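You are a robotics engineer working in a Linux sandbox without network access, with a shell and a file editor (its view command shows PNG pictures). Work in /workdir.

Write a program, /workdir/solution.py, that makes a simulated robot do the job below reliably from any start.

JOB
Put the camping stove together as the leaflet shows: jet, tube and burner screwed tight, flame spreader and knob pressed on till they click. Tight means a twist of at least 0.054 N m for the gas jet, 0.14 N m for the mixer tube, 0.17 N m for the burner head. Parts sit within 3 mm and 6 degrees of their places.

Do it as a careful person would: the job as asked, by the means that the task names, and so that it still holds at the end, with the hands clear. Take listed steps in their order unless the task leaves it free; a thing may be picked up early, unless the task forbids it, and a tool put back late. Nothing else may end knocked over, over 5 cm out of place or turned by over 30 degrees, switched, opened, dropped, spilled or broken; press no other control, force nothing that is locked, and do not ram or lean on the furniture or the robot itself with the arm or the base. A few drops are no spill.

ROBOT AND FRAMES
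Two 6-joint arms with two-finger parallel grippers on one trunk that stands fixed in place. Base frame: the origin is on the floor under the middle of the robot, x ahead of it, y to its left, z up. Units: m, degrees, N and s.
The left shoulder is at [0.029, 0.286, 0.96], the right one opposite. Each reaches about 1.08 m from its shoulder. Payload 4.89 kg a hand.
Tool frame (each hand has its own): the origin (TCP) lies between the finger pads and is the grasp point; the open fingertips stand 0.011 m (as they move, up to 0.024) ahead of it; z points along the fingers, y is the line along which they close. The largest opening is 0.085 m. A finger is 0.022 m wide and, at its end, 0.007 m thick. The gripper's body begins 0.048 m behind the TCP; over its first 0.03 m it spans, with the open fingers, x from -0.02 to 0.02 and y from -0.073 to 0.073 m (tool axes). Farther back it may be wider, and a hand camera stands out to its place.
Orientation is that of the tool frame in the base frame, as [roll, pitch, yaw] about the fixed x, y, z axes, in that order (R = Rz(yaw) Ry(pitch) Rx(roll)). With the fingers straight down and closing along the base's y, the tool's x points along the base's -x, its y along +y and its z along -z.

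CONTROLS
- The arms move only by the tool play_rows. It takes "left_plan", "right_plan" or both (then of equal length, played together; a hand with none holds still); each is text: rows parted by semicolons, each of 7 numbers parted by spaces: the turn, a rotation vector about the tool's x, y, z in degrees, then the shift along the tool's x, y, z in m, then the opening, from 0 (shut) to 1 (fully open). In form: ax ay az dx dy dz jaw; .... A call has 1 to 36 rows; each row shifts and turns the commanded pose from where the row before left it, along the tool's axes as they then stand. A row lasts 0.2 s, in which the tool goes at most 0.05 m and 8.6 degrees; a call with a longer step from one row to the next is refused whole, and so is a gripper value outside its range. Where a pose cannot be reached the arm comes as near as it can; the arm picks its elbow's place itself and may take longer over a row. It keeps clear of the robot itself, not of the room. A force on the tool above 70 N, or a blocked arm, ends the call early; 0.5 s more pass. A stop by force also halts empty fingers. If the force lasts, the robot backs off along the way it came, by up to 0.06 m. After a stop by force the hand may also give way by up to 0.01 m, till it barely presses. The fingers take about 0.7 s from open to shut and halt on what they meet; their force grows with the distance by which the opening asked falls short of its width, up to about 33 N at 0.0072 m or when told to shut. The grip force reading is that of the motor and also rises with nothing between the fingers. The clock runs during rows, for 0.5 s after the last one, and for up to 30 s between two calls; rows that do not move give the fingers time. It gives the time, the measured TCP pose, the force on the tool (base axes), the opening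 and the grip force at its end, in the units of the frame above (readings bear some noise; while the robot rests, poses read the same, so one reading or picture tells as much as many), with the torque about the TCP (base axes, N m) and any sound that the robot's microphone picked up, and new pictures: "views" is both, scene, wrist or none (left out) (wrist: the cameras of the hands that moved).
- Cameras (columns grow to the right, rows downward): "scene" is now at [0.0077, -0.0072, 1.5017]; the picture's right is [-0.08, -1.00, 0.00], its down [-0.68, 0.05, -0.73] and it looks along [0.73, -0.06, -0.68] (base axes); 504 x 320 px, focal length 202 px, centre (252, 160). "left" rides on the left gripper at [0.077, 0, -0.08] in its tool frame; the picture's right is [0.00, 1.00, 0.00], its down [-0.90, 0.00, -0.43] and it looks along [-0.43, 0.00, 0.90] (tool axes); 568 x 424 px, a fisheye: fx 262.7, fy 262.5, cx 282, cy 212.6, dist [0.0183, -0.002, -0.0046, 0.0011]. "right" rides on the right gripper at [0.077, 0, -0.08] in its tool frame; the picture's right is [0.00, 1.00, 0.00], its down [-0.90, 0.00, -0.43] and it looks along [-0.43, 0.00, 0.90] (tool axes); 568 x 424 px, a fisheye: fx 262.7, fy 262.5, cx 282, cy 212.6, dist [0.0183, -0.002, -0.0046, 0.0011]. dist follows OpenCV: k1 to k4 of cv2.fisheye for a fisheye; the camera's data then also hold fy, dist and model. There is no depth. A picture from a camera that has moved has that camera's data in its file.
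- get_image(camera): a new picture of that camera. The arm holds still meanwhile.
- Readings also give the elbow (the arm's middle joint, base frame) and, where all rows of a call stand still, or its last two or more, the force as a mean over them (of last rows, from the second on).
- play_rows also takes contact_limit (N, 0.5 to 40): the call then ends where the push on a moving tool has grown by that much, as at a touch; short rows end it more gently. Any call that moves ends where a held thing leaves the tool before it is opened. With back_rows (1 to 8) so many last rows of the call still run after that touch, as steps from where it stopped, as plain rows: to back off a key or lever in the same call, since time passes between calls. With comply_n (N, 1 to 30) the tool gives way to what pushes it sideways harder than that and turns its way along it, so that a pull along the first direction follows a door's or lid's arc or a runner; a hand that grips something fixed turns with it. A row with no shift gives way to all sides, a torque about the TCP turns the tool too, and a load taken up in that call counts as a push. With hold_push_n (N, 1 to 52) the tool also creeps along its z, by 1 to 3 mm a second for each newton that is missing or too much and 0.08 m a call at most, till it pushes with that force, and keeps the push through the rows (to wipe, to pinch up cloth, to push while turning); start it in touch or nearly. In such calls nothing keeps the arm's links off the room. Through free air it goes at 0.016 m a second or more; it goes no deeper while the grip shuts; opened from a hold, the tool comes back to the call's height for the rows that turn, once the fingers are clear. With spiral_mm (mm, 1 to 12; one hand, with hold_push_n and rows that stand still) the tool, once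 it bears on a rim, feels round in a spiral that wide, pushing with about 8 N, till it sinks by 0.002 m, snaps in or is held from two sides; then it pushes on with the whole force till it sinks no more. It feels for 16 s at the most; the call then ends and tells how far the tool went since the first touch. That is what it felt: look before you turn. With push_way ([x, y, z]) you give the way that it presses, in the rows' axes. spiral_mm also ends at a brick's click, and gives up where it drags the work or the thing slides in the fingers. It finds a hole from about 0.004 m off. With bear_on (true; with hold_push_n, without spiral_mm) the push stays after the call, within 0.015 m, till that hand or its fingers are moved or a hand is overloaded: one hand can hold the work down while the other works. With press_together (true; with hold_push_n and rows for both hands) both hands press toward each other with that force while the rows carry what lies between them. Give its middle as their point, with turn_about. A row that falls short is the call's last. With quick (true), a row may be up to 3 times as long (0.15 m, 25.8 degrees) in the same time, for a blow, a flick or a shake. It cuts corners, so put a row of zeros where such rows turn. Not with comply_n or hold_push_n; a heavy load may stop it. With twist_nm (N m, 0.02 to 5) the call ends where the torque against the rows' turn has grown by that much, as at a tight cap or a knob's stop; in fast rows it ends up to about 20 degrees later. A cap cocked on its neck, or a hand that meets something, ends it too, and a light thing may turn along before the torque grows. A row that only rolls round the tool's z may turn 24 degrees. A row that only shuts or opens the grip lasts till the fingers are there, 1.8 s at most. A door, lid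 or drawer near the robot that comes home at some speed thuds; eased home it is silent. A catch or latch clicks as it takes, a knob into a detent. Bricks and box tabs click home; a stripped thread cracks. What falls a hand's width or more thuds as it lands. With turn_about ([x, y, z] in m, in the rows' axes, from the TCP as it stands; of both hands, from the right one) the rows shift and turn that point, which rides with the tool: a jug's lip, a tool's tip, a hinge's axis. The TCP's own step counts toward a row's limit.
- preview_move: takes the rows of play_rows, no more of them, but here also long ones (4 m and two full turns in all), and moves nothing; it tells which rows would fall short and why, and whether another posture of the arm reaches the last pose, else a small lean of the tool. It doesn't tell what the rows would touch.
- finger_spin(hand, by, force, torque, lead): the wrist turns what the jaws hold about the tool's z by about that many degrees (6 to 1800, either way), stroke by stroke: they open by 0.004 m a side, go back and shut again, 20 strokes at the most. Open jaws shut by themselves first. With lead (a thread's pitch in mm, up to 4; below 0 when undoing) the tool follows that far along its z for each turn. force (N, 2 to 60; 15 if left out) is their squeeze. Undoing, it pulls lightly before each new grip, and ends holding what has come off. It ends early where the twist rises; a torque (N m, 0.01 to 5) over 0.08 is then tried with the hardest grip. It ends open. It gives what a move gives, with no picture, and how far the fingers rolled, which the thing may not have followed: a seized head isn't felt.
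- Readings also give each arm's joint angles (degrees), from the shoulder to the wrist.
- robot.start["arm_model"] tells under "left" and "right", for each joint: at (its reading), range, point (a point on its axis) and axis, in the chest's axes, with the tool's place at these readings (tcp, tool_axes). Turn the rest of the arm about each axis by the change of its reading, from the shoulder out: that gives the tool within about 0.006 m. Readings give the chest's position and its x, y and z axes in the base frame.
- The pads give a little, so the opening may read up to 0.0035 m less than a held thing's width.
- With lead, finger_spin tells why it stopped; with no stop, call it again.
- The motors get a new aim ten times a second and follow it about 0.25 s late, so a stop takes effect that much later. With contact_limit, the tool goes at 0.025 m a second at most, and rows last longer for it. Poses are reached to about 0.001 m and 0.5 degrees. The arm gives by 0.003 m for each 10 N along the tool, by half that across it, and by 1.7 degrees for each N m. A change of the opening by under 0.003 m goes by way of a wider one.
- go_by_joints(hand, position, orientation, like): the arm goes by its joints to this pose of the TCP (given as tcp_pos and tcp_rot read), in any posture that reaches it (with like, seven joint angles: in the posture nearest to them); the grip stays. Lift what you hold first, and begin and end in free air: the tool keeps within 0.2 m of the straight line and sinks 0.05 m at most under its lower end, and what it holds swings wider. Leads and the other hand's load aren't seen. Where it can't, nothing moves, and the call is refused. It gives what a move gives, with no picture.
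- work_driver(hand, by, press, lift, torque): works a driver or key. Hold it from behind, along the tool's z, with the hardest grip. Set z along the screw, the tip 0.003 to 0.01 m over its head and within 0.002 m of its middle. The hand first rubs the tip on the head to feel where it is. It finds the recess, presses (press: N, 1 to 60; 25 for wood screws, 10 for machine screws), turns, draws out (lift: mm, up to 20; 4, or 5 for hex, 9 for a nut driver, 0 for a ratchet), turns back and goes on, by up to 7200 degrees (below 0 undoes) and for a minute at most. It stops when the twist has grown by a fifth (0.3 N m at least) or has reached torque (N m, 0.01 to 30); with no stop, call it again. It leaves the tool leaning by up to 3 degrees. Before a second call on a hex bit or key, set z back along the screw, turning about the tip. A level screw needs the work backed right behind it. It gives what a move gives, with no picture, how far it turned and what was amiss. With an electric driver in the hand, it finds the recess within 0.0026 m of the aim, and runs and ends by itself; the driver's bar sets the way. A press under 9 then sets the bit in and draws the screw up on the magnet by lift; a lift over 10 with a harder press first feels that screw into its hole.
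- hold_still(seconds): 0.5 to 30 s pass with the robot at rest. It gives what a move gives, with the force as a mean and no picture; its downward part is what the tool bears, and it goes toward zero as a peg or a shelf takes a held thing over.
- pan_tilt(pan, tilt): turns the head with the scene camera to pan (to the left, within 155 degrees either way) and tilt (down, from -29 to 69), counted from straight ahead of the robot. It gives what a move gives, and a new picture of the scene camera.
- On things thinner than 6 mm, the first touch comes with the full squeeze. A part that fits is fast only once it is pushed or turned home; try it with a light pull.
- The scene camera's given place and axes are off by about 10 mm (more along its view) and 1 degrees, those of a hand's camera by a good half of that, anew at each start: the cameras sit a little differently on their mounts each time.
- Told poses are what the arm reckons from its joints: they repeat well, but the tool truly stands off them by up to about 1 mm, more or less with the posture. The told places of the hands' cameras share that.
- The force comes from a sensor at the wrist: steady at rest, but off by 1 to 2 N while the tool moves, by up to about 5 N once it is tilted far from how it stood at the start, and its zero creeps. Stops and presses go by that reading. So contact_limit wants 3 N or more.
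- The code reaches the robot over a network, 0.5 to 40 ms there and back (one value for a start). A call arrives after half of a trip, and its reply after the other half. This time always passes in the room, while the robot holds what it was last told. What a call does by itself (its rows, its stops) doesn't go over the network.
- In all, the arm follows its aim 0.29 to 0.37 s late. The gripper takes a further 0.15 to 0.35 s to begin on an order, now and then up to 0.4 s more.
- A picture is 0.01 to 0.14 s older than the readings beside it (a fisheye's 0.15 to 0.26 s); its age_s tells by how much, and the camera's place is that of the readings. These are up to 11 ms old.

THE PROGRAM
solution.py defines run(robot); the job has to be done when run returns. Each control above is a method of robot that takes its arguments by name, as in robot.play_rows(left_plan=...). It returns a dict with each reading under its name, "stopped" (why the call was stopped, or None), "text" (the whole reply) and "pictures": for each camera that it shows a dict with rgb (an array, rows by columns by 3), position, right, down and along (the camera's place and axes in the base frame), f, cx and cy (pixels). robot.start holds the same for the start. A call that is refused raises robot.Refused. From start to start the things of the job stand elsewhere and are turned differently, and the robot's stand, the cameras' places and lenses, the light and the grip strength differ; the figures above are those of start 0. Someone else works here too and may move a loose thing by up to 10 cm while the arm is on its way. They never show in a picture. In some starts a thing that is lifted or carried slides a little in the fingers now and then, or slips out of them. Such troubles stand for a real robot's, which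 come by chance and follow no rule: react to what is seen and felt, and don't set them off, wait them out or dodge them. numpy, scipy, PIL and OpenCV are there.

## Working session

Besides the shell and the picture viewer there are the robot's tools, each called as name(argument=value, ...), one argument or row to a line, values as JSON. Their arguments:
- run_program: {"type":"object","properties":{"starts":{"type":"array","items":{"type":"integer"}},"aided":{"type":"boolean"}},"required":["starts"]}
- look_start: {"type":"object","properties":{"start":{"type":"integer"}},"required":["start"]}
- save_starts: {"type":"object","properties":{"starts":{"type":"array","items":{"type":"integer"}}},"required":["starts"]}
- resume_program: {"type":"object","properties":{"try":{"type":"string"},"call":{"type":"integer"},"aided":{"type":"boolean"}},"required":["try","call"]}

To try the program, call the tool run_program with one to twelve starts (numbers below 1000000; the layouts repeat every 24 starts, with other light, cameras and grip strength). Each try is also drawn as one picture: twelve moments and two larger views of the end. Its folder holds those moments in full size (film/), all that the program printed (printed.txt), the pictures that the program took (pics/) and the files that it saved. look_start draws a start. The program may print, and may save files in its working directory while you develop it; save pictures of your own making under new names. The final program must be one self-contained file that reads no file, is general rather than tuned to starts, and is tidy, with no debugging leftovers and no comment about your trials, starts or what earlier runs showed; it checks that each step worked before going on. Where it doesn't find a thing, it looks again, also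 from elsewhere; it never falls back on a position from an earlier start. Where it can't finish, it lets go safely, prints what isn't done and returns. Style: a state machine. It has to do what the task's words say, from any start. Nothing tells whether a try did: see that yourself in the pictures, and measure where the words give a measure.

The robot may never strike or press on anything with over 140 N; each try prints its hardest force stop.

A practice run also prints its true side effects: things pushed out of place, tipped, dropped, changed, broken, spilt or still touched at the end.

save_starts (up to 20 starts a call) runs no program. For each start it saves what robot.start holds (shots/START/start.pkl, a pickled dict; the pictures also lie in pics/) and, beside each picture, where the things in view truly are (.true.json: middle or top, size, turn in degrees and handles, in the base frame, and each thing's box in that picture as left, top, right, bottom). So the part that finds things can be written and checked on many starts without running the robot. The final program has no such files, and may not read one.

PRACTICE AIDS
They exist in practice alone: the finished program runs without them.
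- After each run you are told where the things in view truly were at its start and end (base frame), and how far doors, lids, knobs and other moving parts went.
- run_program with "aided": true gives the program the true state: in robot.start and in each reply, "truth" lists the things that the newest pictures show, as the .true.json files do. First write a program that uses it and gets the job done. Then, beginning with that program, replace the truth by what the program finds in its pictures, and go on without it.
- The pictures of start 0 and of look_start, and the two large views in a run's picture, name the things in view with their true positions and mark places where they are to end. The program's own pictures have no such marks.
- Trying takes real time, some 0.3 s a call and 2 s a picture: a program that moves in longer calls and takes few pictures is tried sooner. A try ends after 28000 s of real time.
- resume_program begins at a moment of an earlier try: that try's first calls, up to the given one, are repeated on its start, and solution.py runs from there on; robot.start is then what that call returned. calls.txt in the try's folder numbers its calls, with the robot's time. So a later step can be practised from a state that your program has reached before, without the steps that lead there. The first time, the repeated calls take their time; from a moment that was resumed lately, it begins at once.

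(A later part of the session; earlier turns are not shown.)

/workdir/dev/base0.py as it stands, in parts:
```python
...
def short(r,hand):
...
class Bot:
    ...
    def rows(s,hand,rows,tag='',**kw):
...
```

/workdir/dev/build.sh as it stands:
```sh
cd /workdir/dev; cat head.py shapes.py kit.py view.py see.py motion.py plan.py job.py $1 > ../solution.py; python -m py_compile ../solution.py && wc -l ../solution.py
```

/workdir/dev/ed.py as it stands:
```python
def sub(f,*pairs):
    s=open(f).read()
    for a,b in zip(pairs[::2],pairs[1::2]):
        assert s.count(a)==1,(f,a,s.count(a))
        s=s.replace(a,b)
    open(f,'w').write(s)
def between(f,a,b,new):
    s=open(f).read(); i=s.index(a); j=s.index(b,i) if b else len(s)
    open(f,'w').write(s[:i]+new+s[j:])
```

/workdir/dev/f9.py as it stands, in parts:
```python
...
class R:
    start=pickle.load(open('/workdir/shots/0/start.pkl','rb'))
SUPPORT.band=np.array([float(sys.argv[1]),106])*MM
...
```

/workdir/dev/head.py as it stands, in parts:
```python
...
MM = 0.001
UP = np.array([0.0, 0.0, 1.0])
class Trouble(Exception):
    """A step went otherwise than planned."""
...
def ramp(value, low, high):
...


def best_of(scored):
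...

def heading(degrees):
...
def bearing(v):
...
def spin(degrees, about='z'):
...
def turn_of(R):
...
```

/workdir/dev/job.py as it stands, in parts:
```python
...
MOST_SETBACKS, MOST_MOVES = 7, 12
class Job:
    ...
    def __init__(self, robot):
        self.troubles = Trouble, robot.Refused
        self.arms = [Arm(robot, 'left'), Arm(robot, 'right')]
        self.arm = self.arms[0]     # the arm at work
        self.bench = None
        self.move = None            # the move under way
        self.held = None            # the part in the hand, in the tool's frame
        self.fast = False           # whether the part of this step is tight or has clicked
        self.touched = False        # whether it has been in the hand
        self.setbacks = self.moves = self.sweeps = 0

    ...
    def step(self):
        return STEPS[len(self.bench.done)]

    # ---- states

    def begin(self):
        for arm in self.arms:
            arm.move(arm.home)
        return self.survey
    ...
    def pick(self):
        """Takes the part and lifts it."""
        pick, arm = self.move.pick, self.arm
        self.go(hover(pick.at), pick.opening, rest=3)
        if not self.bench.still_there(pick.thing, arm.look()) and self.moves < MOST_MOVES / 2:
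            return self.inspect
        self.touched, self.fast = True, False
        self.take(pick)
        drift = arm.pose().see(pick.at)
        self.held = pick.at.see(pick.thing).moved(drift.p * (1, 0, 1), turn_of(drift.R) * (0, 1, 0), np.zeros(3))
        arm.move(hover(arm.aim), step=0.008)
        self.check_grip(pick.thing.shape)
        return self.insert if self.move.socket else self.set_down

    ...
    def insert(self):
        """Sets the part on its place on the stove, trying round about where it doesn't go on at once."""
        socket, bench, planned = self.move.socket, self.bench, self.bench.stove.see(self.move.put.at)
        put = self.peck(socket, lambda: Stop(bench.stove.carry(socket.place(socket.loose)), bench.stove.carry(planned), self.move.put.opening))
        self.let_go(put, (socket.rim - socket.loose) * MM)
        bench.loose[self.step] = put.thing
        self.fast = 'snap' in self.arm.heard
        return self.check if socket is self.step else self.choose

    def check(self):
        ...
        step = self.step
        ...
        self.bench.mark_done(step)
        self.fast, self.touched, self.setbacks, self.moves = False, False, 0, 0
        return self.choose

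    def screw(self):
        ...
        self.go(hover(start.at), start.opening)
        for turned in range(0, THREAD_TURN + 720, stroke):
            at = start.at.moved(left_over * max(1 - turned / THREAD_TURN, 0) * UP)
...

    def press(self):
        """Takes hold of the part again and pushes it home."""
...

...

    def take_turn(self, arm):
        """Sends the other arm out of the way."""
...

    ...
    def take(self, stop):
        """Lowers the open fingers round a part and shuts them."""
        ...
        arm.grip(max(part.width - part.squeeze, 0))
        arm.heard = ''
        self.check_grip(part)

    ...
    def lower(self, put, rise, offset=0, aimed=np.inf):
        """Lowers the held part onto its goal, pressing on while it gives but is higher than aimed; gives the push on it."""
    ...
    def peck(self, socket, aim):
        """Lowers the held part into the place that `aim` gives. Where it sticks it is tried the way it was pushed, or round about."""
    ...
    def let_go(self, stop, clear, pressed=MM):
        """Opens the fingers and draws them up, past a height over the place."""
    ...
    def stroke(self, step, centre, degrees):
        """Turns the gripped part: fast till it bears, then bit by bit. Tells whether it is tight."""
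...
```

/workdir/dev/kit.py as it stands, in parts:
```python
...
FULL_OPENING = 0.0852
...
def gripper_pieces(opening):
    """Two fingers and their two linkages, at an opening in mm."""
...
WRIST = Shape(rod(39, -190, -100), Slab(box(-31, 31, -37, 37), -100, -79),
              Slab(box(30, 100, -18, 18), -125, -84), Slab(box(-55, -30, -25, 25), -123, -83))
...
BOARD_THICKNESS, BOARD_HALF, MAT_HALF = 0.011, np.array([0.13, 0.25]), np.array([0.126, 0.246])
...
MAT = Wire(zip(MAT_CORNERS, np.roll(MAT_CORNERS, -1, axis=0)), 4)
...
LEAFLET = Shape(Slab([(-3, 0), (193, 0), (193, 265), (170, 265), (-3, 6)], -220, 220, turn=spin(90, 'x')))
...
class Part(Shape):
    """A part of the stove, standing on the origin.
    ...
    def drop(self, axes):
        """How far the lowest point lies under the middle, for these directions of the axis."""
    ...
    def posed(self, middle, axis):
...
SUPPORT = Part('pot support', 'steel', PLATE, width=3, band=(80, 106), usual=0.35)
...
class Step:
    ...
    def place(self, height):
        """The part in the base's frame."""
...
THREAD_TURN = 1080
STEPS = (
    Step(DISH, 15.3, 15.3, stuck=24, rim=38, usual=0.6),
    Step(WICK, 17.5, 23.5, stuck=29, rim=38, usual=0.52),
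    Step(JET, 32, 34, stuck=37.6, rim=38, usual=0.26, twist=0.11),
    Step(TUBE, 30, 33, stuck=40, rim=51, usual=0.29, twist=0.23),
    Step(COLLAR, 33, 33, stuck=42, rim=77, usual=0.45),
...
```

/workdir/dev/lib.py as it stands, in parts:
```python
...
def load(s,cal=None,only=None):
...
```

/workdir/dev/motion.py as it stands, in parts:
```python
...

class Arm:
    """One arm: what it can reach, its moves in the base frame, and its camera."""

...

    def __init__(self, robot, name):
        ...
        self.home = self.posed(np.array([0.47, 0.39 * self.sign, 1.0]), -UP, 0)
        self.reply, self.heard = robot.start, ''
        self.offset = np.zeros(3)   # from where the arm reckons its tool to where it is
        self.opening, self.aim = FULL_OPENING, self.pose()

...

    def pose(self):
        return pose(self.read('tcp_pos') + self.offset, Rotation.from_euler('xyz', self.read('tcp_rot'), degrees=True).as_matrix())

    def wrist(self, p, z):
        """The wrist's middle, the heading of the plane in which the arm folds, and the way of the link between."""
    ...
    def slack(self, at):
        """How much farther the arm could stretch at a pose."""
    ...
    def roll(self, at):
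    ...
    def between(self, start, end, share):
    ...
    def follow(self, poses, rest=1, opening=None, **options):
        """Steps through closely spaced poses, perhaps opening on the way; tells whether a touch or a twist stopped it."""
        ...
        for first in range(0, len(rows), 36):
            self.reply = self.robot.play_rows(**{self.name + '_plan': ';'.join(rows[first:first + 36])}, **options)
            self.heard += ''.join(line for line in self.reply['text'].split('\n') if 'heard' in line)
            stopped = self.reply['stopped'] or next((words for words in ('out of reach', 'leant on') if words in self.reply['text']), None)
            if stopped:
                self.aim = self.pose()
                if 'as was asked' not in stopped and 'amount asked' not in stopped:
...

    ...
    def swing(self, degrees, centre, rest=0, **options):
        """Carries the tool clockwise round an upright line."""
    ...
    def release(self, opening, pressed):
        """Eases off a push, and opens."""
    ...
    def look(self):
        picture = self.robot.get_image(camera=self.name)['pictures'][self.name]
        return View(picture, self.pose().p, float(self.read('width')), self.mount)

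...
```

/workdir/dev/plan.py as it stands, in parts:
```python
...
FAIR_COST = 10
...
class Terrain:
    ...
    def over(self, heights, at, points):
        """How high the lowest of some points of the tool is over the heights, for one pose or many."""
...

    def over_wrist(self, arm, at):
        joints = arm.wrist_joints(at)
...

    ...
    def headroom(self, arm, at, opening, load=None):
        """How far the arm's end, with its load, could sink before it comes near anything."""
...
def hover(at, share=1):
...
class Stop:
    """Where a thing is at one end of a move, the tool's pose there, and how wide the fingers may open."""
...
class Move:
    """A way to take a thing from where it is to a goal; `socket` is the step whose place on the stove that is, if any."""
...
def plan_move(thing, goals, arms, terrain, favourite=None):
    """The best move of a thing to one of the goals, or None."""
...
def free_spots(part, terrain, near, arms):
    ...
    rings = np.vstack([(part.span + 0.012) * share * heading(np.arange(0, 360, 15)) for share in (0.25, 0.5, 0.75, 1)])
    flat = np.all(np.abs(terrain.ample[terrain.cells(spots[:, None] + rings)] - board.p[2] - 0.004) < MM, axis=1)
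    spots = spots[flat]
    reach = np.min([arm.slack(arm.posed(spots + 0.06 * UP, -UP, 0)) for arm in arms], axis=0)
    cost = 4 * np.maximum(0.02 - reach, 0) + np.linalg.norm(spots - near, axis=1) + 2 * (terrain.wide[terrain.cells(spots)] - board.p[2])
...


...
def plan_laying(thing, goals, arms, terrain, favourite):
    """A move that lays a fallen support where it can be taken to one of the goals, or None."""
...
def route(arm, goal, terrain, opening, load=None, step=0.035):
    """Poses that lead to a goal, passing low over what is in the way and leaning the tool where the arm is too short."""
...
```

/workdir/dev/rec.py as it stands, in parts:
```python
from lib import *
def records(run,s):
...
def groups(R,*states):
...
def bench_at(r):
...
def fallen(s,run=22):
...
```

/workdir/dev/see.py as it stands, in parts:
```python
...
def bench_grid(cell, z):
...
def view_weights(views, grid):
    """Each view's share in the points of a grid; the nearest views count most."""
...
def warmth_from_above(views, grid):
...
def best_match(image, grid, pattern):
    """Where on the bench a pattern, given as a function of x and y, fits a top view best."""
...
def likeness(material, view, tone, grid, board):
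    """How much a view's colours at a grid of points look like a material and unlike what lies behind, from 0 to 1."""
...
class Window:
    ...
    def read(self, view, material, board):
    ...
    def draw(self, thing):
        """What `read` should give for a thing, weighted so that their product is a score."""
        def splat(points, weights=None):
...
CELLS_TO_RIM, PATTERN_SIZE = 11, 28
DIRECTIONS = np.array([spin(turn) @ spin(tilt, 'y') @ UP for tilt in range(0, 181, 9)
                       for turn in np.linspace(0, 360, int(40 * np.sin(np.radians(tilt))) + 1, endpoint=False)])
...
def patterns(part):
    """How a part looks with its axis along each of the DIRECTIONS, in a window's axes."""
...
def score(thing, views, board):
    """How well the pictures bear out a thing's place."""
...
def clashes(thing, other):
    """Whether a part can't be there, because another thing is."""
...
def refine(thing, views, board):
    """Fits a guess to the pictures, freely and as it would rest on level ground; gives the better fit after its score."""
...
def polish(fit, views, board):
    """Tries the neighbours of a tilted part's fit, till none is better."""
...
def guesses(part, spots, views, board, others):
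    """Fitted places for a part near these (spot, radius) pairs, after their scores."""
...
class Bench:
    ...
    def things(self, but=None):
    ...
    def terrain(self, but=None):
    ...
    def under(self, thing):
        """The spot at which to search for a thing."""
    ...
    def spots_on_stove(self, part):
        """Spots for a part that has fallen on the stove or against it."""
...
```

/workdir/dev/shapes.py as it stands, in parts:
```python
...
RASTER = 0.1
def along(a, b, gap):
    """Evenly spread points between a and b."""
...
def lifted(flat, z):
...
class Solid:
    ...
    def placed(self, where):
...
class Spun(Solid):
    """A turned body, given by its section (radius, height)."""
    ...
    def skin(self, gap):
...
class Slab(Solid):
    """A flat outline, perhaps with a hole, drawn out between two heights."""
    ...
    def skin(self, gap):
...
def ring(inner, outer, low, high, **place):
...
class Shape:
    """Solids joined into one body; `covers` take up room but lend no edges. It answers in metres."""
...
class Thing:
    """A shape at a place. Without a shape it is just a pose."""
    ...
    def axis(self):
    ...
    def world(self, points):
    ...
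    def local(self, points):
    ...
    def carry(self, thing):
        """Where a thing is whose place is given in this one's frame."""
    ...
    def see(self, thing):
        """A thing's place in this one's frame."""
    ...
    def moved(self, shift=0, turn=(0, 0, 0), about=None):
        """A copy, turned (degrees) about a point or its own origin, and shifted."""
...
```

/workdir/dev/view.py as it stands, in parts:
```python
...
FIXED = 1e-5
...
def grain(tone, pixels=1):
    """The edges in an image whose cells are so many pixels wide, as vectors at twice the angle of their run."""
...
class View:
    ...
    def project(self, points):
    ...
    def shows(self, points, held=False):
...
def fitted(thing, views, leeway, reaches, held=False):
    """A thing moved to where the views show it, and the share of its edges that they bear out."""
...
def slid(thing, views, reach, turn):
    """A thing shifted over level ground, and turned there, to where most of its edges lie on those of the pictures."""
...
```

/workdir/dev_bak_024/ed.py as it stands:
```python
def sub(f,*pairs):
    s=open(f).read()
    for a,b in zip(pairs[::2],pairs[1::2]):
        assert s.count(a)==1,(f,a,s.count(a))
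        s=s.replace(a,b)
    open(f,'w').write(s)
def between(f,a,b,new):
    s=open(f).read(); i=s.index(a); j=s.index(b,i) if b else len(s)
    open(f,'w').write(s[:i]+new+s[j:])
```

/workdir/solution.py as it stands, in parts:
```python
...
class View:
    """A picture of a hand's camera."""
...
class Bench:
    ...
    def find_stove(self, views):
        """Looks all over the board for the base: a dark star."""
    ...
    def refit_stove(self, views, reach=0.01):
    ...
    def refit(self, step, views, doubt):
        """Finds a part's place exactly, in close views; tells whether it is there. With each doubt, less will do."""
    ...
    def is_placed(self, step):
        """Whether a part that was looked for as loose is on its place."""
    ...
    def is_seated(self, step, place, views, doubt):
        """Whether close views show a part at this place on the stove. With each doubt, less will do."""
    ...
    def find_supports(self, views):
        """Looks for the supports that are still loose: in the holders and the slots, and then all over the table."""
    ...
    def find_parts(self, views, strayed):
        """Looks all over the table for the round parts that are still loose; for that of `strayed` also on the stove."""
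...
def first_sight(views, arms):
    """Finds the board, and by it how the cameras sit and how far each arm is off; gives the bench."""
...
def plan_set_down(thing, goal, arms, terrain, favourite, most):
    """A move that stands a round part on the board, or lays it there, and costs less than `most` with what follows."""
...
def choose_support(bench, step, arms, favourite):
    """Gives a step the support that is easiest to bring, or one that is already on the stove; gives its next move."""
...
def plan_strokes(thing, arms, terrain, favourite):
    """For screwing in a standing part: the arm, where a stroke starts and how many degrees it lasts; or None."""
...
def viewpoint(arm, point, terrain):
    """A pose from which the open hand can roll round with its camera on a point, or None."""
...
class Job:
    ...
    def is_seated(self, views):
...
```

```bash
cd /workdir/dev; export OMP_NUM_THREADS=1 OPENBLAS_NUM_THREADS=1; python - <<'E'
from ed import *
# sounds: kept since the part was picked, from every reply
sub('motion.py','''            self.reply = self.robot.play_rows(**{self.name + '_plan': ';'.join(rows[first:first + 36])}, **options)
            self.heard += ''.join(line for line in self.reply['text'].split('\\n') if 'heard' in line)
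            stopped = self.reply['stopped'] or next((words for words in ('out of reach', 'leant on') if words in self.reply['text']), None)
''','''            plan = {self.name + '_plan': ';'.join(rows[first:first + 36])}
            self.reply = self.listen(self.robot.play_rows(**plan, **options))
            remarks = [words for words in ('out of reach', 'leant on') if words in self.reply['text']]
            stopped = self.reply['stopped'] or ', '.join(remarks)
''',
'''        picture = self.robot.get_image(camera=self.name)['pictures'][self.name]
''','''        picture = self.listen(self.robot.get_image(camera=self.name))['pictures'][self.name]
''',
'''    def pose(self):
''','''    def listen(self, reply):
        self.clicked |= any('heard' in line and 'snap' in line for line in reply['text'].split('\\n'))
        return reply

    def pose(self):
''',
'''        self.reply, self.heard = robot.start, ''
''','''        self.reply = robot.start
        self.clicked = False        # whether a click was heard since the last part was picked
''')
sub('job.py',"        arm.heard = ''\n","",
"        self.fast = 'snap' in self.arm.heard\n        return self.check if","        return self.check if",
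'''        self.fast = False           # whether the part of this step is tight or has clicked
        self.touched = False        # whether it has been in the hand
''','''        self.touched = False        # whether the part of this step has been in the hand
        self.turned = 0             # how many degrees it has been screwed in
        self.tight = False
''',
'''        return STEPS[len(self.bench.done)]
''','''        return STEPS[len(self.bench.done)]

    @property
    def fast(self):
        """Whether this step's part is screwed tight or has clicked."""
        return self.tight or self.step.clicks and any(arm.clicked for arm in self.arms)
''',
'''        self.touched, self.fast = True, False
''','''        self.forget_fastening()
        self.touched = True
''',
'''        self.fast, self.touched, self.setbacks, self.moves = False, False, 0, 0
''','''        self.forget_fastening()
        self.touched, self.setbacks, self.moves = False, 0, 0
''',
'''            self.fast = 'snap' in self.arm.heard
''','',
'''    def take_turn(self, arm):''','''    def forget_fastening(self):
        self.turned, self.tight = 0, False
        for arm in self.arms:
            arm.clicked = False

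    def take_turn(self, arm):''')
between('job.py','        for turned in range(0, THREAD_TURN + 720','    def press(','''        while not self.tight:
            if self.turned > THREAD_TURN + 720 * (1 + self.setbacks):
                raise Trouble(f'the {step.part.name} does not get tight')
            at = start.at.moved(left_over * max(1 - self.turned / THREAD_TURN, 0) * UP)
            self.take(Stop(start.thing, at, start.opening))
            bears = self.stroke(step, centre, stroke)
            self.turned += arm.roll(arm.aim) - arm.roll(at)
            if bears and self.turned < THREAD_TURN / 3:
                raise Trouble(f'the {step.part.name} binds before it is home')
            self.tight = bears
            if not self.tight:
                arm.release(start.opening, 1.5 * MM)
                arm.swing(arm.roll(at) - arm.roll(arm.aim), centre)
        self.let_go(start, 0, pressed=3 * MM)
        return self.check

''')
E
for f in head shapes kit view see motion plan job; do awk -v f=$f 'length>120{print f":"NR": "$0}' $f.py; done
```

```text
shapes:59:         return lifted(r * np.column_stack([ring.real, ring.imag]), z), lifted(np.column_stack([-ring.imag, ring.real]), 0)
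shapes:95:         face = (np.argwhere(self.core[::int(gap / RASTER), ::int(gap / RASTER)]) * int(gap / RASTER) * RASTER + self.corner)
kit:39:     Spun([(0, 0), (24.9, 0), (24.9, 14.7), (9.6, 15), (9.6, 29), (7.2, 31.5), (7.2, 37.6), (3.1, 37.6), (3.1, 28), (0, 28)]),
kit:72: DISH = Part('priming dish', 'brass', Spun([(10.35, 0.3), (23.9, 0.8), (24.1, 8.6), (21.85, 8.6), (22.1, 1.6), (10.35, 1.9)]),
kit:75: JET = Part('gas jet', 'brass', Spun([(0, 0.5), (2.8, 0.5), (2.8, 6), (6.4, 6), (6.4, 15), (3.6, 16.5), (3, 18), (0, 18.5)]),
kit:77: TUBE = Part('mixer tube', 'steel', Spun([(7.8, 0), (14, 0), (14, 2.8), (10.85, 2.8), (10.9, 30.6), (7.9, 34.5), (7.3, 45.7),
kit:78:                                          (4.85, 45.7), (4.85, 29), (7.8, 25)]), width=22, band=(16, 30), usual=0.37, lying=96)
kit:79: COLLAR = Part('air collar', 'red', Spun([(11.25, 0.4), (14.5, 0), (14.5, 13), (11.25, 12.6)]), width=29.6, band=(3, 13), usual=0.78)
kit:80: GUARD = Part('wind guard', 'black', Spun([(8.4, 0.4), (16, 0.6), (23, 3.3), (28.7, 7.7), (28.7, 17.2), (27.3, 17.4), (27.3, 9),
kit:81:                                           (21.5, 4.6), (15, 2.1), (8.4, 1.1)]), width=57.2, band=(7.7, 17.2), usual=0.69, lying=65)
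kit:82: BURNER = Part('burner head', 'brass', Spun([(7, 0), (12, 0), (12.3, 7), (18.4, 15), (18.3, 29.3), (2.9, 28.6), (2.9, 20), (7, 12)]),
kit:84: SPREADER = Part('flame spreader', 'steel', Spun([(0, 0), (2.6, 0), (2.6, 9), (5.5, 9), (5.5, 11.7), (15, 11.7), (15, 19.5), (0, 22)]),
kit:88: PLATE = Slab([(-6, 0), (6, 0), (6, 77), (8, 83), (34, 99), (34, 108), (-10, 108), (-10, 25.5), (-6, 23)], -1.5, 1.5, turn=spin(90, 'x'))
view:24:     return np.dstack([np.sum(dv ** 2 - du ** 2, axis=-1), -2 * np.sum(du * dv, axis=-1)]) / (strength * (strength + 0.15) + 1e-6)
view:50:         circle = cv2.circle(np.zeros(self.rgb.shape[:2], np.uint8), np.int32(self.centre), int(1.05 * self.focal[0]), 1, -1)
view:87:         strip = uv[:, None, None] + steps[:, None, None] * across[:, None, None] + np.array([[-1], [0], [1]]) * run[:, None, None]
view:123:                 rows[:, slots[view.mount]] = -np.hstack([slope @ view.hand.R, np.cross(points - view.eye, slope) @ view.hand.R])
view:130:             step = np.linalg.solve(rows.T * weight @ rows + np.diag(stiffness), rows.T @ (weight * offset) - stiffness * moved)
see:52:     _, p, R = best_match(paper, grid, lambda x, y: np.where((x > 0) & (np.abs(y) < 0.21), 1, -1) * (np.abs(x) < 0.014) * (np.abs(y) < 0.24))
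see:61:     mount.grey = mount.grey * np.median(np.vstack([view.tone(view.project(spots))[view.shows(spots)] for view in views]), axis=0)
see:92:     return plain * np.where(on_mat, np.maximum(ramp(red - blue, 0.03, 0.1), ramp(busy, 0.02, 0.05)), 1) * ramp(light, -1.2, -0.8)
see:110:         features = np.dstack([grain(tone, self.cell / 2 * view.focal[0] / self.distance), likeness(material, view, tone, grid, board)])
see:111:         return cv2.resize(np.float32(features * view.shows(grid)[..., None]), (self.size,) * 2, interpolation=cv2.INTER_AREA)
see:121:         edges = cv2.GaussianBlur(np.dstack([splat(thing.world(points), part) for part in (twice.real, twice.imag)]), (0, 0), 1.3)
see:122:         inside = cv2.morphologyEx(np.float32(splat(thing.skin(round(self.cell / 2, 4))) > 0), cv2.MORPH_CLOSE, np.ones((3, 3)))
see:143:         turned = cv2.warpAffine(drawn[tilt], cv2.getRotationMatrix2D((PATTERN_SIZE / 2 - 0.5,) * 2, turn, 1), (PATTERN_SIZE,) * 2)
see:156:     """Likely poses of a part near a spot, with its lowest point at that height or up to a board's thickness under it."""
see:159:     sideways, heights = np.arange(-radius, radius, cell), np.arange(drop.min() - MM, drop.max() + 0.015, max(cell, 0.0015))
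see:165:         patches = np.lib.stride_tricks.sliding_window_view(window.read(view, part.material, board), (PATTERN_SIZE, PATTERN_SIZE, 3))
see:166:         scores = patterns(part)[np.argmax(DIRECTIONS @ window.axes @ DIRECTIONS.T, axis=1)] @ patches.reshape(shifts ** 2, -1).T
see:167:         total += scores[:, np.clip(np.int32(np.round(window.cells(middles) - PATTERN_SIZE / 2)), 0, shifts - 1) @ (shifts, 1)]
see:180:     return np.mean([np.sum(w.read(view, thing.shape.material, board) * w.draw(thing)) / 1.5 for w, view in zip(windows, views)])
see:205:         self.table = cv2.fillConvexPoly(np.zeros_like(wood), outline, 1) * (sum(weight > 0 for _, _, weight in self.layers) > 1)
see:208:         return np.clip(np.int32((points[..., :2] - self.grid[0, 0, :2]) / self.CELL + 0.5), 0, np.subtract(self.grid.shape[:2], 1))
see:212:         like = sum(weight * likeness(part.material, view, tone, self.grid, self.board) for view, tone, weight in self.layers)
see:237:     """Fits a guess to the pictures, freely and as it would rest on level ground; gives the better fit after its score."""
see:266:             rough += [guess for guess in found if guess[0] > 0.75 * found[0][0] and not any(clashes(guess[1], other) for other in others)]
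see:268:     return [refine(thing, seen, board) for value, thing, seen in sorted(rough, key=lambda guess: -guess[0])[:16] if value > least]
see:278:     """Fits a fallen support to the pictures, as flat on the ground if it nearly is; gives it after its share of edges."""
see:290:     size, corner = np.int32(2 * np.array(reach) / cell), np.append(spot[:2] - reach, board.p[2] - BOARD_THICKNESS + rise / 2)
see:291:     grid = corner + np.moveaxis(np.mgrid[-margin:size[0] + margin, -margin:size[1] + margin, 0:1], 0, -1)[:, :, 0] * cell
see:294:         edges = sum(weight[..., None] * grain(view.tone(view.project(level))) for weight, view in zip(view_weights(views, level), views))
see:297:     rim, runs = (np.insert(np.vstack(rows), 1, 0, axis=1) for rows in zip(*[(p, b - a) for a, b in PLATE.sides for p in along(a, b, 7)]))
see:303:         marks = np.column_stack([(points[:, 2] + drop) / rise, bearing(runs @ R.T) / 15, points[:, :2] / cell + margin]).round().astype(int)
see:305:             total = sum(layers[min(lowest + k, levels - 1)][way % 12][i:i + size[0], j:j + size[1]] for k, way, i, j in marks) / len(rim)
see:324:     return best_of([fitted(start, views, [0.5 * MM] * 3 + [0.02, 0.02, 0.04], (8, 5, 3, 2, 2))[::-1] for start in starts])
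see:373:         light = sum(weight * view.tone(view.project(grid)).mean(axis=-1) for weight, view in zip(view_weights(views, grid), views))
see:380:         stove, share = fitted(slid(self.stove, views, reach, 9), views, [0.003, 0.003, 0.0004, FIXED, FIXED, 0.05], (3, 2, 2))
see:398:             value, seen = polish(best_of(guesses(step.part, [(self.under(thing), 0.012)], views, self.board, self.things(step))), views, self.board)
see:402:         self.loose[step] = step.part.posed(seen.middle, -seen.axis) if step.part in (WICK, COLLAR) and seen.axis[2] < 0 else seen
see:416:         return tilt < 6 and (off < 2.5 * MM if step.part.round else off < 5 * MM and thing.R[:, 0] @ heading(step.way) < 0)
see:423:         shape = Shape(*step.part.solids, covers=[solid.placed(place.see(self.stove)) for solid in self.stove.shape.bulk])
see:455:             if value > 0.12 and len(things) < len(steps) and all(np.linalg.norm(thing.middle - other.middle) > 0.015 for other in things):
see:461:         """Looks all over the table for the round parts that are still loose; for that of `strayed` also on the stove."""
see:469:                     spots = [(spot, 0.012) for spot in spots + (self.spots_on_stove(step.part) if step is strayed else [])]
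see:470:                     spots += [(self.under(other), 0.02) for other in others if step.part is JET and other.shape in (DISH, GUARD)]
see:474:                 if value > 0.35 and step not in self.loose and not any(clashes(thing, other) for other in self.things()):
motion:29:         return pose(self.read('tcp_pos') + self.offset, Rotation.from_euler('xyz', self.read('tcp_rot'), degrees=True).as_matrix())
motion:35:         plane = bearing(out) + self.sign * np.degrees(np.arcsin(np.minimum(self.WRIST_OFFSET / np.hypot(out[..., 0], out[..., 1]), 1)))
motion:71:             if all(np.linalg.norm(turn_of(a.R.T @ b.R)) < 8.3 and np.linalg.norm(b.p - a.p) < 1.2 * step for a, b in zip(poses, poses[1:])):
motion:76:         """Steps through closely spaced poses, perhaps opening on the way; tells whether a touch or a twist stopped it."""
motion:81:             rows.append(' '.join(f'{v:.6f}' for v in (*turn_of(step.R), *step.p, np.clip(self.opening / FULL_OPENING, 0, 1))))
motion:116:         return self.follow([self.aim.moved(turn=-UP * degrees * (k + 1) / count, about=centre) for k in range(count)], rest, **options)
motion:164:     board = Thing(MAT, np.mean([mat.p for mat in mats.values()], axis=0), spin(np.mean([bearing(mat.R[:, 0]) for mat in mats.values()])))
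plan:19:     return np.vstack(ends), np.vstack(fingers), np.vstack([piece.skin(10 * MM) for piece in (WRIST, *gripper_pieces(max(openings))[2:])])
plan:72:         for aside, deeper in product(np.array([0, -3, 3, -6, 6, -9, 9, -11.5, 11.5]) * MM, np.array([-6, -4.5, -3, -2, -1, 0, 1, 2, 4, 6]) * MM):
plan:77:             if held * (high - low) > 0.003 and not np.any((np.abs(on_wider[:, 0]) < 0.012) & (on_wider[:, 2] < tip + MM)):
plan:79:                     yield 3 * (1 - held) + abs(aside) / 0.008 + abs(deeper) / 0.015 + min(abs(lean), 60) / 40, at.moved(turn=turn * UP, about=0)
plan:84:     for face, side, lean, height, depth in product((1, -1), (1, -1), range(-30, 56, 5), np.linspace(*part.band, 6), (0, 2, 4)):
plan:88:         yield 1 - depth / 4 + abs(lean) / 40 + abs(height - 0.055) / 0.05, pose((-2 * MM, -face * depth * MM, height) - R @ corner, R)
plan:119:     apart = np.minimum(*(np.linalg.norm(p[:, :2] - arm.home.p[:2] * (1, -1), axis=1) for p in (at.p, arm.wrist(at.p, at.axis)[0])))
plan:136:                 chosen = chosen[terrain.over(heights, hover(poses[chosen], share), points) > 0] if len(chosen) else chosen
plan:142:     for room, penalty, tight, wide in ((0.006, 0, terrain.close, terrain.ample), (0.003, 0.5, terrain.close, terrain.ample),
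plan:161:     """A way to take a thing from where it is to a goal; `socket` is the step whose place on the stove that is, if any."""
plan:192:                     best = Move(totals[i, j], arm, Stop(thing, picks[k, i], pick_openings[i]), Stop(goal, puts[k, j], put_openings[j]))
plan:204:     cost = 4 * np.maximum(0.02 - reach, 0) + np.linalg.norm(spots - near, axis=1) + 2 * (terrain.wide[terrain.cells(spots)] - board.p[2])
plan:242:     places = [place for place in places if np.abs(terrain.ample[terrain.cells(place.skin(4 * MM))] - board.p[2] - 0.004).max() < MM]
plan:253:     free = [stand for stand in stands if all(other is thing or np.linalg.norm(other.p - stand.p) > 0.01 for other in bench.loose.values())]
plan:257:         move = plan_move(thing, free, arms, terrain, favourite) or plan_laying(thing, [goal, *free], arms, terrain, favourite)
plan:267:             options.append((FAIR_COST * (np.linalg.norm(loose[owner].p - bench.stove.p) < 0.07) - move.cost, bench.loose, move))
plan:303:                 if arm.slack(at).min() > 0.012 and terrain.within(arm, at).all() and terrain.headroom(arm, at, FULL_OPENING).min() > 0.012:
plan:319:     """Poses that lead to a goal, passing low over what is in the way and leaning the tool where the arm is too short."""
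plan:321:     p, z, rolls = np.array([at.p for at in line]), np.array([at.axis for at in line]), np.array([arm.roll(at) for at in line])
plan:333:         if not after or np.linalg.norm(after.p - poses[-1].p) > step or np.linalg.norm(turn_of(poses[-1].R.T @ after.R)) > 8.3:
job:35:                 state = None if state == self.finish else self.finish if self.setbacks > MOST_SETBACKS + 1 else self.recover
job:85:         self.take_turn(self.move.arm if self.move else min(self.arms, key=lambda arm: np.linalg.norm(arm.shoulder - place)))
job:131:         put = self.peck(socket, lambda: Stop(bench.stove.carry(socket.place(socket.loose)), bench.stove.carry(planned), self.move.put.opening))
job:232:             arm.follow(route(arm, goal, self.bench.terrain(self.step), self.held.shape.width, self.held, step=0.022), rest)
job:299:         """Lowers the held part onto its goal, pressing on while it gives but is higher than aimed; gives the push on it."""
job:336:         """Lowers the held part into the place that `aim` gives. Where it sticks it is tried the way it was pushed, or round about."""
```

```bash
cd /workdir/dev; export OMP_NUM_THREADS=1 OPENBLAS_NUM_THREADS=1; cat head.py shapes.py kit.py view.py see.py motion.py plan.py job.py > /tmp/before.py; cat > /tmp/wrap.py <<'E'
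import sys
TXT=r'''
@shapes 59
        x, y = ring.real, ring.imag
        return lifted(r * np.column_stack([x, y]), z), lifted(np.column_stack([-y, x]), 0)
@shapes 95
        stride = int(gap / RASTER)
        face = np.argwhere(self.core[::stride, ::stride]) * stride * RASTER + self.corner
@kit 39
    Spun([(0, 0), (24.9, 0), (24.9, 14.7), (9.6, 15), (9.6, 29), (7.2, 31.5), (7.2, 37.6), (3.1, 37.6), (3.1, 28),
          (0, 28)]),
@kit 72-88
DISH = Part('priming dish', 'brass',
            Spun([(10.35, 0.3), (23.9, 0.8), (24.1, 8.6), (21.85, 8.6), (22.1, 1.6), (10.35, 1.9)]),
            width=48, band=(1.5, 8.6), usual=0.75, lying=75)
WICK = Part('wick ring', 'white', ring(10.4, 18.2, 0, 9), width=36.6, band=(1.5, 9), usual=0.72, squeeze=5)
JET = Part('gas jet', 'brass',
           Spun([(0, 0.5), (2.8, 0.5), (2.8, 6), (6.4, 6), (6.4, 15), (3.6, 16.5), (3, 18), (0, 18.5)]),
           width=12.6, band=(7, 15.5), usual=0.5)
TUBE = Part('mixer tube', 'steel',
            Spun([(7.8, 0), (14, 0), (14, 2.8), (10.85, 2.8), (10.9, 30.6), (7.9, 34.5), (7.3, 45.7), (4.85, 45.7),
                  (4.85, 29), (7.8, 25)]),
            width=22, band=(16, 30), usual=0.37, lying=96)
COLLAR = Part('air collar', 'red', Spun([(11.25, 0.4), (14.5, 0), (14.5, 13), (11.25, 12.6)]),
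              width=29.6, band=(3, 13), usual=0.78)
GUARD = Part('wind guard', 'black',
             Spun([(8.4, 0.4), (16, 0.6), (23, 3.3), (28.7, 7.7), (28.7, 17.2), (27.3, 17.4), (27.3, 9), (21.5, 4.6),
                   (15, 2.1), (8.4, 1.1)]),
             width=57.2, band=(7.7, 17.2), usual=0.69, lying=65)
BURNER = Part('burner head', 'brass',
              Spun([(7, 0), (12, 0), (12.3, 7), (18.4, 15), (18.3, 29.3), (2.9, 28.6), (2.9, 20), (7, 12)]),
              width=37, band=(17, 29), usual=0.58)
SPREADER = Part('flame spreader', 'steel',
                Spun([(0, 0), (2.6, 0), (2.6, 9), (5.5, 9), (5.5, 11.7), (15, 11.7), (15, 19.5), (0, 22)]),
                width=30, band=(11.7, 19.5), usual=0.45)
KNOB = Part('valve knob', 'blue', Spun([(3, 1), (12.5, 1), (12.7, 15), (7, 17.2), (0, 17.7), (0, 11), (3, 11)]),
            width=25.4, band=(5, 15), usual=0.6)
PLATE = Slab([(-6, 0), (6, 0), (6, 77), (8, 83), (34, 99), (34, 108), (-10, 108), (-10, 25.5), (-6, 23)], -1.5, 1.5,
             turn=spin(90, 'x'))
@view 24
    run = np.dstack([np.sum(dv ** 2 - du ** 2, axis=-1), -2 * np.sum(du * dv, axis=-1)])
    return run / (strength * (strength + 0.15) + 1e-6)
@view 50
        circle = np.zeros(self.rgb.shape[:2], np.uint8)
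        cv2.circle(circle, np.int32(self.centre), int(1.05 * self.focal[0]), 1, -1)
@view 87
        strip = uv[:, None, None] + steps[:, None, None] * across[:, None, None]
        strip = strip + np.array([[-1], [0], [1]]) * run[:, None, None]
@view 123
                turning = np.cross(points - view.eye, slope)
                rows[:, slots[view.mount]] = -np.hstack([slope @ view.hand.R, turning @ view.hand.R])
@view 130
            pull = rows.T @ (weight * offset) - stiffness * moved
            step = np.linalg.solve(rows.T * weight @ rows + np.diag(stiffness), pull)
@see 50-53
    def pattern(x, y):
        return np.where((x > 0) & (np.abs(y) < 0.21), 1, -1) * (np.abs(x) < 0.014) * (np.abs(y) < 0.24)

    grid = bench_grid(0.004, board.p[2] - BOARD_THICKNESS)
    paper = ramp(warmth_from_above(views, grid), 0.5, 0.3) * (board.local(grid)[..., 0] > 0.13)
    _, p, R = best_match(paper, grid, pattern)
    return Thing(LEAFLET, p, R)
@see 61
    greys = np.vstack([view.tone(view.project(spots))[view.shows(spots)] for view in views])
    mount.grey = mount.grey * np.median(greys, axis=0)
@see 92
    unlike_mat = np.maximum(ramp(red - blue, 0.03, 0.1), ramp(busy, 0.02, 0.05))
    return plain * np.where(on_mat, unlike_mat, 1) * ramp(light, -1.2, -0.8)
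@see 110-111
        edges = grain(tone, self.cell / 2 * view.focal[0] / self.distance)
        features = np.dstack([edges, likeness(material, view, tone, grid, board)]) * view.shows(grid)[..., None]
        return cv2.resize(np.float32(features), (self.size,) * 2, interpolation=cv2.INTER_AREA)
@see 121-122
        edges = np.dstack([splat(thing.world(points), part) for part in (twice.real, twice.imag)])
        edges = cv2.GaussianBlur(edges, (0, 0), 1.3)
        inside = np.float32(splat(thing.skin(round(self.cell / 2, 4))) > 0)
        inside = cv2.morphologyEx(inside, cv2.MORPH_CLOSE, np.ones((3, 3)))
@see 143
        turning = cv2.getRotationMatrix2D((PATTERN_SIZE / 2 - 0.5,) * 2, turn, 1)
        turned = cv2.warpAffine(drawn[tilt], turning, (PATTERN_SIZE,) * 2)
@see 156
    """Likely poses of a part near a spot, with its lowest point at that height or up to a board's thickness lower."""
@see 159
    sideways = np.arange(-radius, radius, cell)
    heights = np.arange(drop.min() - MM, drop.max() + 0.015, max(cell, 0.0015))
@see 165-167
        features = window.read(view, part.material, board)
        patches = np.lib.stride_tricks.sliding_window_view(features, (PATTERN_SIZE, PATTERN_SIZE, 3))
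        nearest = np.argmax(DIRECTIONS @ window.axes @ DIRECTIONS.T, axis=1)
        scores = patterns(part)[nearest] @ patches.reshape(shifts ** 2, -1).T
        corners = np.int32(np.round(window.cells(middles) - PATTERN_SIZE / 2))
        total += scores[:, np.clip(corners, 0, shifts - 1) @ (shifts, 1)]
@see 180
    return np.mean([np.sum(window.read(view, thing.shape.material, board) * window.draw(thing)) / 1.5
                    for window, view in zip(windows, views)])
@see 205
        seen_twice = sum(weight > 0 for _, _, weight in self.layers) > 1
        self.table = cv2.fillConvexPoly(np.zeros_like(wood), outline, 1) * seen_twice
@see 208
        cells = np.int32((points[..., :2] - self.grid[0, 0, :2]) / self.CELL + 0.5)
        return np.clip(cells, 0, np.subtract(self.grid.shape[:2], 1))
@see 212
        like = sum(weight * likeness(part.material, view, tone, self.grid, self.board)
                   for view, tone, weight in self.layers)
@see 237
    """Fits a guess to the pictures, freely and as it would rest on level ground; gives the best after its score."""
@see 266
            rough += [(value, thing, seen) for value, thing, _ in found
                      if value > 0.75 * found[0][0] and not any(clashes(thing, other) for other in others)]
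@see 268
    rough.sort(key=lambda guess: -guess[0])
    return [refine(thing, seen, board) for value, thing, seen in rough[:16] if value > least]
@see 278
    """Fits a fallen support to the pictures, as flat on the ground if it nearly is; gives it after its score."""
@see 290-291
    size = np.int32(2 * np.array(reach) / cell)
    corner = np.append(spot[:2] - reach, board.p[2] - BOARD_THICKNESS + rise / 2)
    cells = np.mgrid[-margin:size[0] + margin, -margin:size[1] + margin, 0:1]
    grid = corner + np.moveaxis(cells, 0, -1)[:, :, 0] * cell
@see 294
        edges = sum(weight[..., None] * grain(view.tone(view.project(level)))
                    for weight, view in zip(view_weights(views, level), views))
@see 297
    outline = [(p, b - a) for a, b in PLATE.sides for p in along(a, b, 7)]
    rim, runs = (np.insert(np.vstack(rows), 1, 0, axis=1) for rows in zip(*outline))
@see 303
        marks = np.column_stack([(points[:, 2] + drop) / rise, bearing(runs @ R.T) / 15, points[:, :2] / cell + margin])
@see 305
            total = sum(layers[min(lowest + k, levels - 1)][way % 12][i:i + size[0], j:j + size[1]]
                        for k, way, i, j in marks.round().astype(int)) / len(rim)
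@see 324
    fits = [fitted(start, views, [0.5 * MM] * 3 + [0.02, 0.02, 0.04], (8, 5, 3, 2, 2)) for start in starts]
    return best_of([(share, fit) for fit, share in fits])
@see 373
        light = sum(weight * view.tone(view.project(grid)).mean(axis=-1)
                    for weight, view in zip(view_weights(views, grid), views))
@see 380
        near = slid(self.stove, views, reach, 9)
        stove, share = fitted(near, views, [0.003, 0.003, 0.0004, FIXED, FIXED, 0.05], (3, 2, 2))
@see 398
            near = guesses(step.part, [(self.under(thing), 0.012)], views, self.board, self.things(step))
            value, seen = polish(best_of(near), views, self.board)
@see 402
        either_way_up = step.part in (WICK, COLLAR)
        self.loose[step] = step.part.posed(seen.middle, -seen.axis) if either_way_up and seen.axis[2] < 0 else seen
@see 416
        if step.part is SUPPORT:
            return tilt < 6 and off < 5 * MM and thing.R[:, 0] @ heading(step.way) < 0
        return tilt < 6 and off < 2.5 * MM
@see 423-424
        covers = [solid.placed(place.see(self.stove)) for solid in self.stove.shape.bulk]
        goal = Thing(Shape(*step.part.solids, covers=covers), place.p, place.R)
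@see 455
            apart = all(np.linalg.norm(thing.middle - other.middle) > 0.015 for other in things)
            if value > 0.12 and apart and len(things) < len(steps):
@see 461
        """Looks all over the table for the loose round parts; for that of the step `strayed` also on the stove."""
@see 469-470
                    spots += self.spots_on_stove(step.part) if step is strayed else []
                    bowls = [other for other in others if step.part is JET and other.shape in (DISH, GUARD)]
                    spots = [(spot, 0.012) for spot in spots] + [(self.under(bowl), 0.02) for bowl in bowls]
@see 474
                taken = step in self.loose or any(clashes(thing, other) for other in self.things())
                if value > 0.35 and not taken:
@motion 29
        R = Rotation.from_euler('xyz', self.read('tcp_rot'), degrees=True).as_matrix()
        return pose(self.read('tcp_pos') + self.offset, R)
@motion 35
        aside = np.arcsin(np.minimum(self.WRIST_OFFSET / np.hypot(out[..., 0], out[..., 1]), 1))
        plane = bearing(out) + self.sign * np.degrees(aside)
@motion 71
            if all(within_a_row(a, b, 1.2 * step) for a, b in zip(poses, poses[1:])):
@motion 76
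        """Steps through close poses, perhaps opening on the way; tells whether a touch or a twist stopped it."""
@motion 81
            jaw = np.clip(self.opening / FULL_OPENING, 0, 1)
            rows.append(' '.join(f'{value:.6f}' for value in (*turn_of(step.R), *step.p, jaw)))
@motion 116
        poses = [self.aim.moved(turn=-UP * degrees * (k + 1) / count, about=centre) for k in range(count)]
        return self.follow(poses, rest, **options)
@motion 164
    yaw = np.mean([bearing(mat.R[:, 0]) for mat in mats.values()])
    board = Thing(MAT, np.mean([mat.p for mat in mats.values()], axis=0), spin(yaw))
@plan 19
    rest = [piece.skin(10 * MM) for piece in (WRIST, *gripper_pieces(max(openings))[2:])]
    return np.vstack(ends), np.vstack(fingers), np.vstack(rest)
@plan 70-79
    shifts = np.array(list(product((0, -3, 3, -6, 6, -9, 9, -11.5, 11.5), (-6, -4.5, -3, -2, -1, 0, 1, 2, 4, 6)))) * MM
    for lean in (*range(-170, -60, 10), *range(-60, 61, 4), *range(70, 181, 10)):
        R = spin(lean, 'y') @ np.diag([-1, 1, -1])
        for aside, deeper in shifts:
            at = pose((low + high) / 2 * UP - R @ (aside, 0, tip - (high - low) / 2 - deeper), R)
            on_line, on_wider = at.local(line), at.local(wider)
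            within = np.minimum(0.011 - np.abs(on_line[:, 0]), tip - on_line[:, 2])
            held = np.mean(ramp(within, 0, 0.0002 + 0.002 * abs(R[2, 0])))
            blocked = np.any((np.abs(on_wider[:, 0]) < 0.012) & (on_wider[:, 2] < tip + MM))
            if held * (high - low) > 0.003 and not blocked:
                cost = 3 * (1 - held) + abs(aside) / 0.008 + abs(deeper) / 0.015 + min(abs(lean), 60) / 40
                for turn in (0,) if part.round else (0, 180):
                    yield cost, at.moved(turn=turn * UP, about=0)
@plan 84
    heights = np.linspace(*part.band, 6)
    for face, side, lean, height, depth in product((1, -1), (1, -1), range(-30, 56, 5), heights, (0, 2, 4)):
@plan 88
        cost = 1 - depth / 4 + abs(lean) / 40 + abs(height - 0.055) / 0.05
        yield cost, pose((-2 * MM, -face * depth * MM, height) - R @ corner, R)
@plan 119
    other_hand = arm.home.p[:2] * (1, -1)
    apart = np.minimum(*(np.linalg.norm(p[:, :2] - other_hand, axis=1) for p in (at.p, arm.wrist(at.p, at.axis)[0])))
@plan 136
                if len(chosen):
                    chosen = chosen[terrain.over(heights, hover(poses[chosen], share), points) > 0]
@plan 142
    for room, penalty, tight, wide in ((0.006, 0, terrain.close, terrain.ample),
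                                       (0.003, 0.5, terrain.close, terrain.ample),
@plan 161
    """A way to take a thing to a goal; `socket` is the step whose place on the stove the goal is, if any."""
@plan 192
                    pick, put = Stop(thing, picks[k, i], pick_openings[i]), Stop(goal, puts[k, j], put_openings[j])
                    best = Move(totals[i, j], arm, pick, put)
@plan 204
    neighbours = terrain.wide[terrain.cells(spots)] - board.p[2]
    cost = 4 * np.maximum(0.02 - reach, 0) + np.linalg.norm(spots - near, axis=1) + 2 * neighbours
@plan 242
    places = [place for place in places if terrain.is_open(place.skin(4 * MM))]
@plan 253
    others = [other for other in bench.loose.values() if other is not thing]
    free = [stand for stand in stands if all(np.linalg.norm(other.p - stand.p) > 0.01 for other in others)]
@plan 257
        move = (plan_move(thing, free, arms, terrain, favourite)
                or plan_laying(thing, [goal, *free], arms, terrain, favourite))
@plan 267
            on_stove = np.linalg.norm(loose[owner].p - bench.stove.p) < 0.07
            options.append((FAIR_COST * on_stove - move.cost, bench.loose, move))
@plan 303
                reached = arm.slack(at).min() > 0.012 and terrain.within(arm, at).all()
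                if reached and terrain.headroom(arm, at, FULL_OPENING).min() > 0.012:
@plan 319
    """Poses that lead to a goal, passing low over what is in the way and leaning the tool where the arm is short."""
@plan 321
    p, z, rolls = map(np.array, zip(*[(at.p, at.axis, arm.roll(at)) for at in line]))
@plan 333
        if not after or not within_a_row(poses[-1], after, step):
@job 35
                if state == self.finish:
                    break
                state = self.finish if self.setbacks > MOST_SETBACKS + 1 else self.recover
@job 85
        nearer = min(self.arms, key=lambda arm: np.linalg.norm(arm.shoulder - place))
        self.take_turn(self.move.arm if self.move else nearer)
@job 130-131
        def aim():
            return Stop(bench.stove.carry(socket.place(socket.loose)), bench.stove.carry(planned), opening)

        socket, opening, bench = self.move.socket, self.move.put.opening, self.bench
        planned = bench.stove.see(self.move.put.at)
        put = self.peck(socket, aim)
@job 232
            arm.follow(route(arm, goal, self.bench.terrain(self.step), self.held.shape.width, self.held, 0.022), rest)
@job 299
        """Lowers the held part onto its goal, and on while it gives but is higher than aimed; gives the push on it."""
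@job 336
        """Lowers the held part into the place that `aim` gives.

        Where it sticks, it is tried again the way it was pushed, or else round about.
        """
'''
E={}
for blk in TXT.split('\n@')[1:]:
    h,body=blk.split('\n',1); f,r=h.split(); a,b=(list(map(int,r.split('-')))*2)[:2]; E.setdefault(f,[]).append((a,b,body.rstrip('\n')))
for f,es in E.items():
    L=open(f+'.py').read().split('\n')
    for a,b,body in sorted(es,reverse=True):
        if b>a: print(f,a,b,'|',L[a-1][:70],'|',L[b-1][:70])
        L[a-1:b]=body.split('\n')
    open(f+'.py','w').write('\n'.join(L))
from ed import *
sub('motion.py','class Arm:','''def within_a_row(a, b, step):
    return np.linalg.norm(turn_of(a.R.T @ b.R)) < 8.3 and np.linalg.norm(b.p - a.p) < step


class Arm:''')
sub('plan.py','''    flat = np.all(np.abs(terrain.ample[terrain.cells(spots[:, None] + rings)] - board.p[2] - 0.004) < MM, axis=1)
    spots = spots[flat]
''','''    spots = spots[terrain.is_open(spots[:, None] + rings)]
''','''    def over_wrist(self''','''    def is_open(self, points):
        """Whether there is just the bare board round all of some points."""
        return np.all(np.abs(self.ample[self.cells(points)] - self.board.p[2] - 0.004) < MM, axis=-1)

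    def over_wrist(self''')
E
cp /tmp/wrap.py w2.py; python w2.py; rm w2.py; sh build.sh; awk 'length>120{print NR": "$0}' ../solution.py
```

```text
kit 72 88 | DISH = Part('priming dish', 'brass', Spun([(10.35, 0.3), (23.9, 0.8),  | PLATE = Slab([(-6, 0), (6, 0), (6, 77), (8, 83), (34, 99), (34, 108), 
see 469 470 |                     spots = [(spot, 0.012) for spot in spots + (self.s |                     spots += [(self.under(other), 0.02) for other in o
see 423 424 |         shape = Shape(*step.part.solids, covers=[solid.placed(place.se |         goal = Thing(shape, place.p, place.R)
see 290 291 |     size, corner = np.int32(2 * np.array(reach) / cell), np.append(spo |     grid = corner + np.moveaxis(np.mgrid[-margin:size[0] + margin, -ma
see 165 167 |         patches = np.lib.stride_tricks.sliding_window_view(window.read |         total += scores[:, np.clip(np.int32(np.round(window.cells(midd
see 121 122 |         edges = cv2.GaussianBlur(np.dstack([splat(thing.world(points), |         inside = cv2.morphologyEx(np.float32(splat(thing.skin(round(se
see 110 111 |         features = np.dstack([grain(tone, self.cell / 2 * view.focal[0 |         return cv2.resize(np.float32(features * view.shows(grid)[..., 
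see 50 53 |     grid = bench_grid(0.004, board.p[2] - BOARD_THICKNESS) |     return Thing(LEAFLET, p, R)
plan 70 79 |     for lean in (*range(-170, -60, 10), *range(-60, 61, 4), *range(70, |                     yield 3 * (1 - held) + abs(aside) / 0.008 + abs(de
job 130 131 |         socket, bench, planned = self.move.socket, self.bench, self.be |         put = self.peck(socket, lambda: Stop(bench.stove.carry(socket.
2006 ../solution.py
```

```bash
cd /workdir/dev; export OMP_NUM_THREADS=1 OPENBLAS_NUM_THREADS=1; cat > same.py <<'E'
import sys,pickle
exec(open(sys.argv[1]).read())
exec(open('rec.py').read().replace('from lib import *',''))
np.set_printoptions(precision=5,suppress=True,linewidth=200)
class Rb: start=pickle.load(open('/workdir/shots/0/start.pkl','rb'))
R=records(25,45); arms=[Arm(Rb,'left'),Arm(Rb,'right')]; A={a.name:a for a in arms}
V=[]
for r in R[:12]:
    c=dict(r['pic']); c['rgb']=cv2.imdecode(c['png'],1); V.append(View(c,r['tcp'],r['width'],A[r['hand']].mount))
b=first_sight(V,arms); b.find_stove(V); b.find_parts(V,STEPS[0]); print(b.board.p,b.fixtures[0].p,b.stove.p,[t.p for t in b.loose.values()])
for g in groups(R,'inspect','check'):
    b=bench_at(g[0]); st=STEPS[g[0]['step']]; W=[view(r) for r in g]
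    if g[0]['state']=='check': b.refit_stove(W); print(b.stove.p,b.is_seated(st,b.stove.carry(st.place(st.seat)),W,0)); continue
    print(b.refit(st,W,0),b.loose[st].p,b.is_placed(st)); goal=b.stove.carry(st.place(st.loose)); t=b.terrain(st)
    m=choose_support(b,st,arms,arms[0]) if st.part is SUPPORT else plan_move(b.loose[st],[goal],arms,t,arms[0]) or plan_set_down(b.loose[st],goal,arms,t,arms[0],99)
    print(m.cost,m.pick.at.p,m.put.at.p,viewpoint(m.arm,goal.p,t).p,np.mean([p.p for p in route(m.arm,hover(m.pick.at),t,.05)],axis=0))
    if st.twist: print(plan_strokes(goal,arms,t,arms[0])[1].at.p)
G,T=fallen(5); b=bench_at(G['after'][0]); b.done=STEPS[:9]; b.loose={}; b.find_supports([view(r) for r in G['after']]); print([t.p for t in b.loose.values()])
m=choose_support(b,STEPS[9],arms,arms[0]); print(m.cost,m.put.at.p)
m=plan_laying(b.loose[STEPS[9]],b.holders,arms,b.terrain(STEPS[9]),arms[0]); print(m and (m.cost,m.put.at.p))
E
python same.py /tmp/before.py > /tmp/o0 2>&1 & python same.py ../solution.py > /tmp/o1 2>&1; wait; diff /tmp/o0 /tmp/o1 && echo SAME; wc -l /tmp/o1; tail -3 /tmp/o1
```

```text
SAME
55 /tmp/o1
[array([ 0.82608, -0.01067,  0.77334]), array([1.00797, 0.1213 , 0.75878]), array([ 1.00302, -0.19469,  0.7582 ])]
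25.28057263479606 [ 0.83321 -0.19976  0.7775 ]
(np.float64(5.368014018753982), array([ 0.83321, -0.19976,  0.7775 ]))
```

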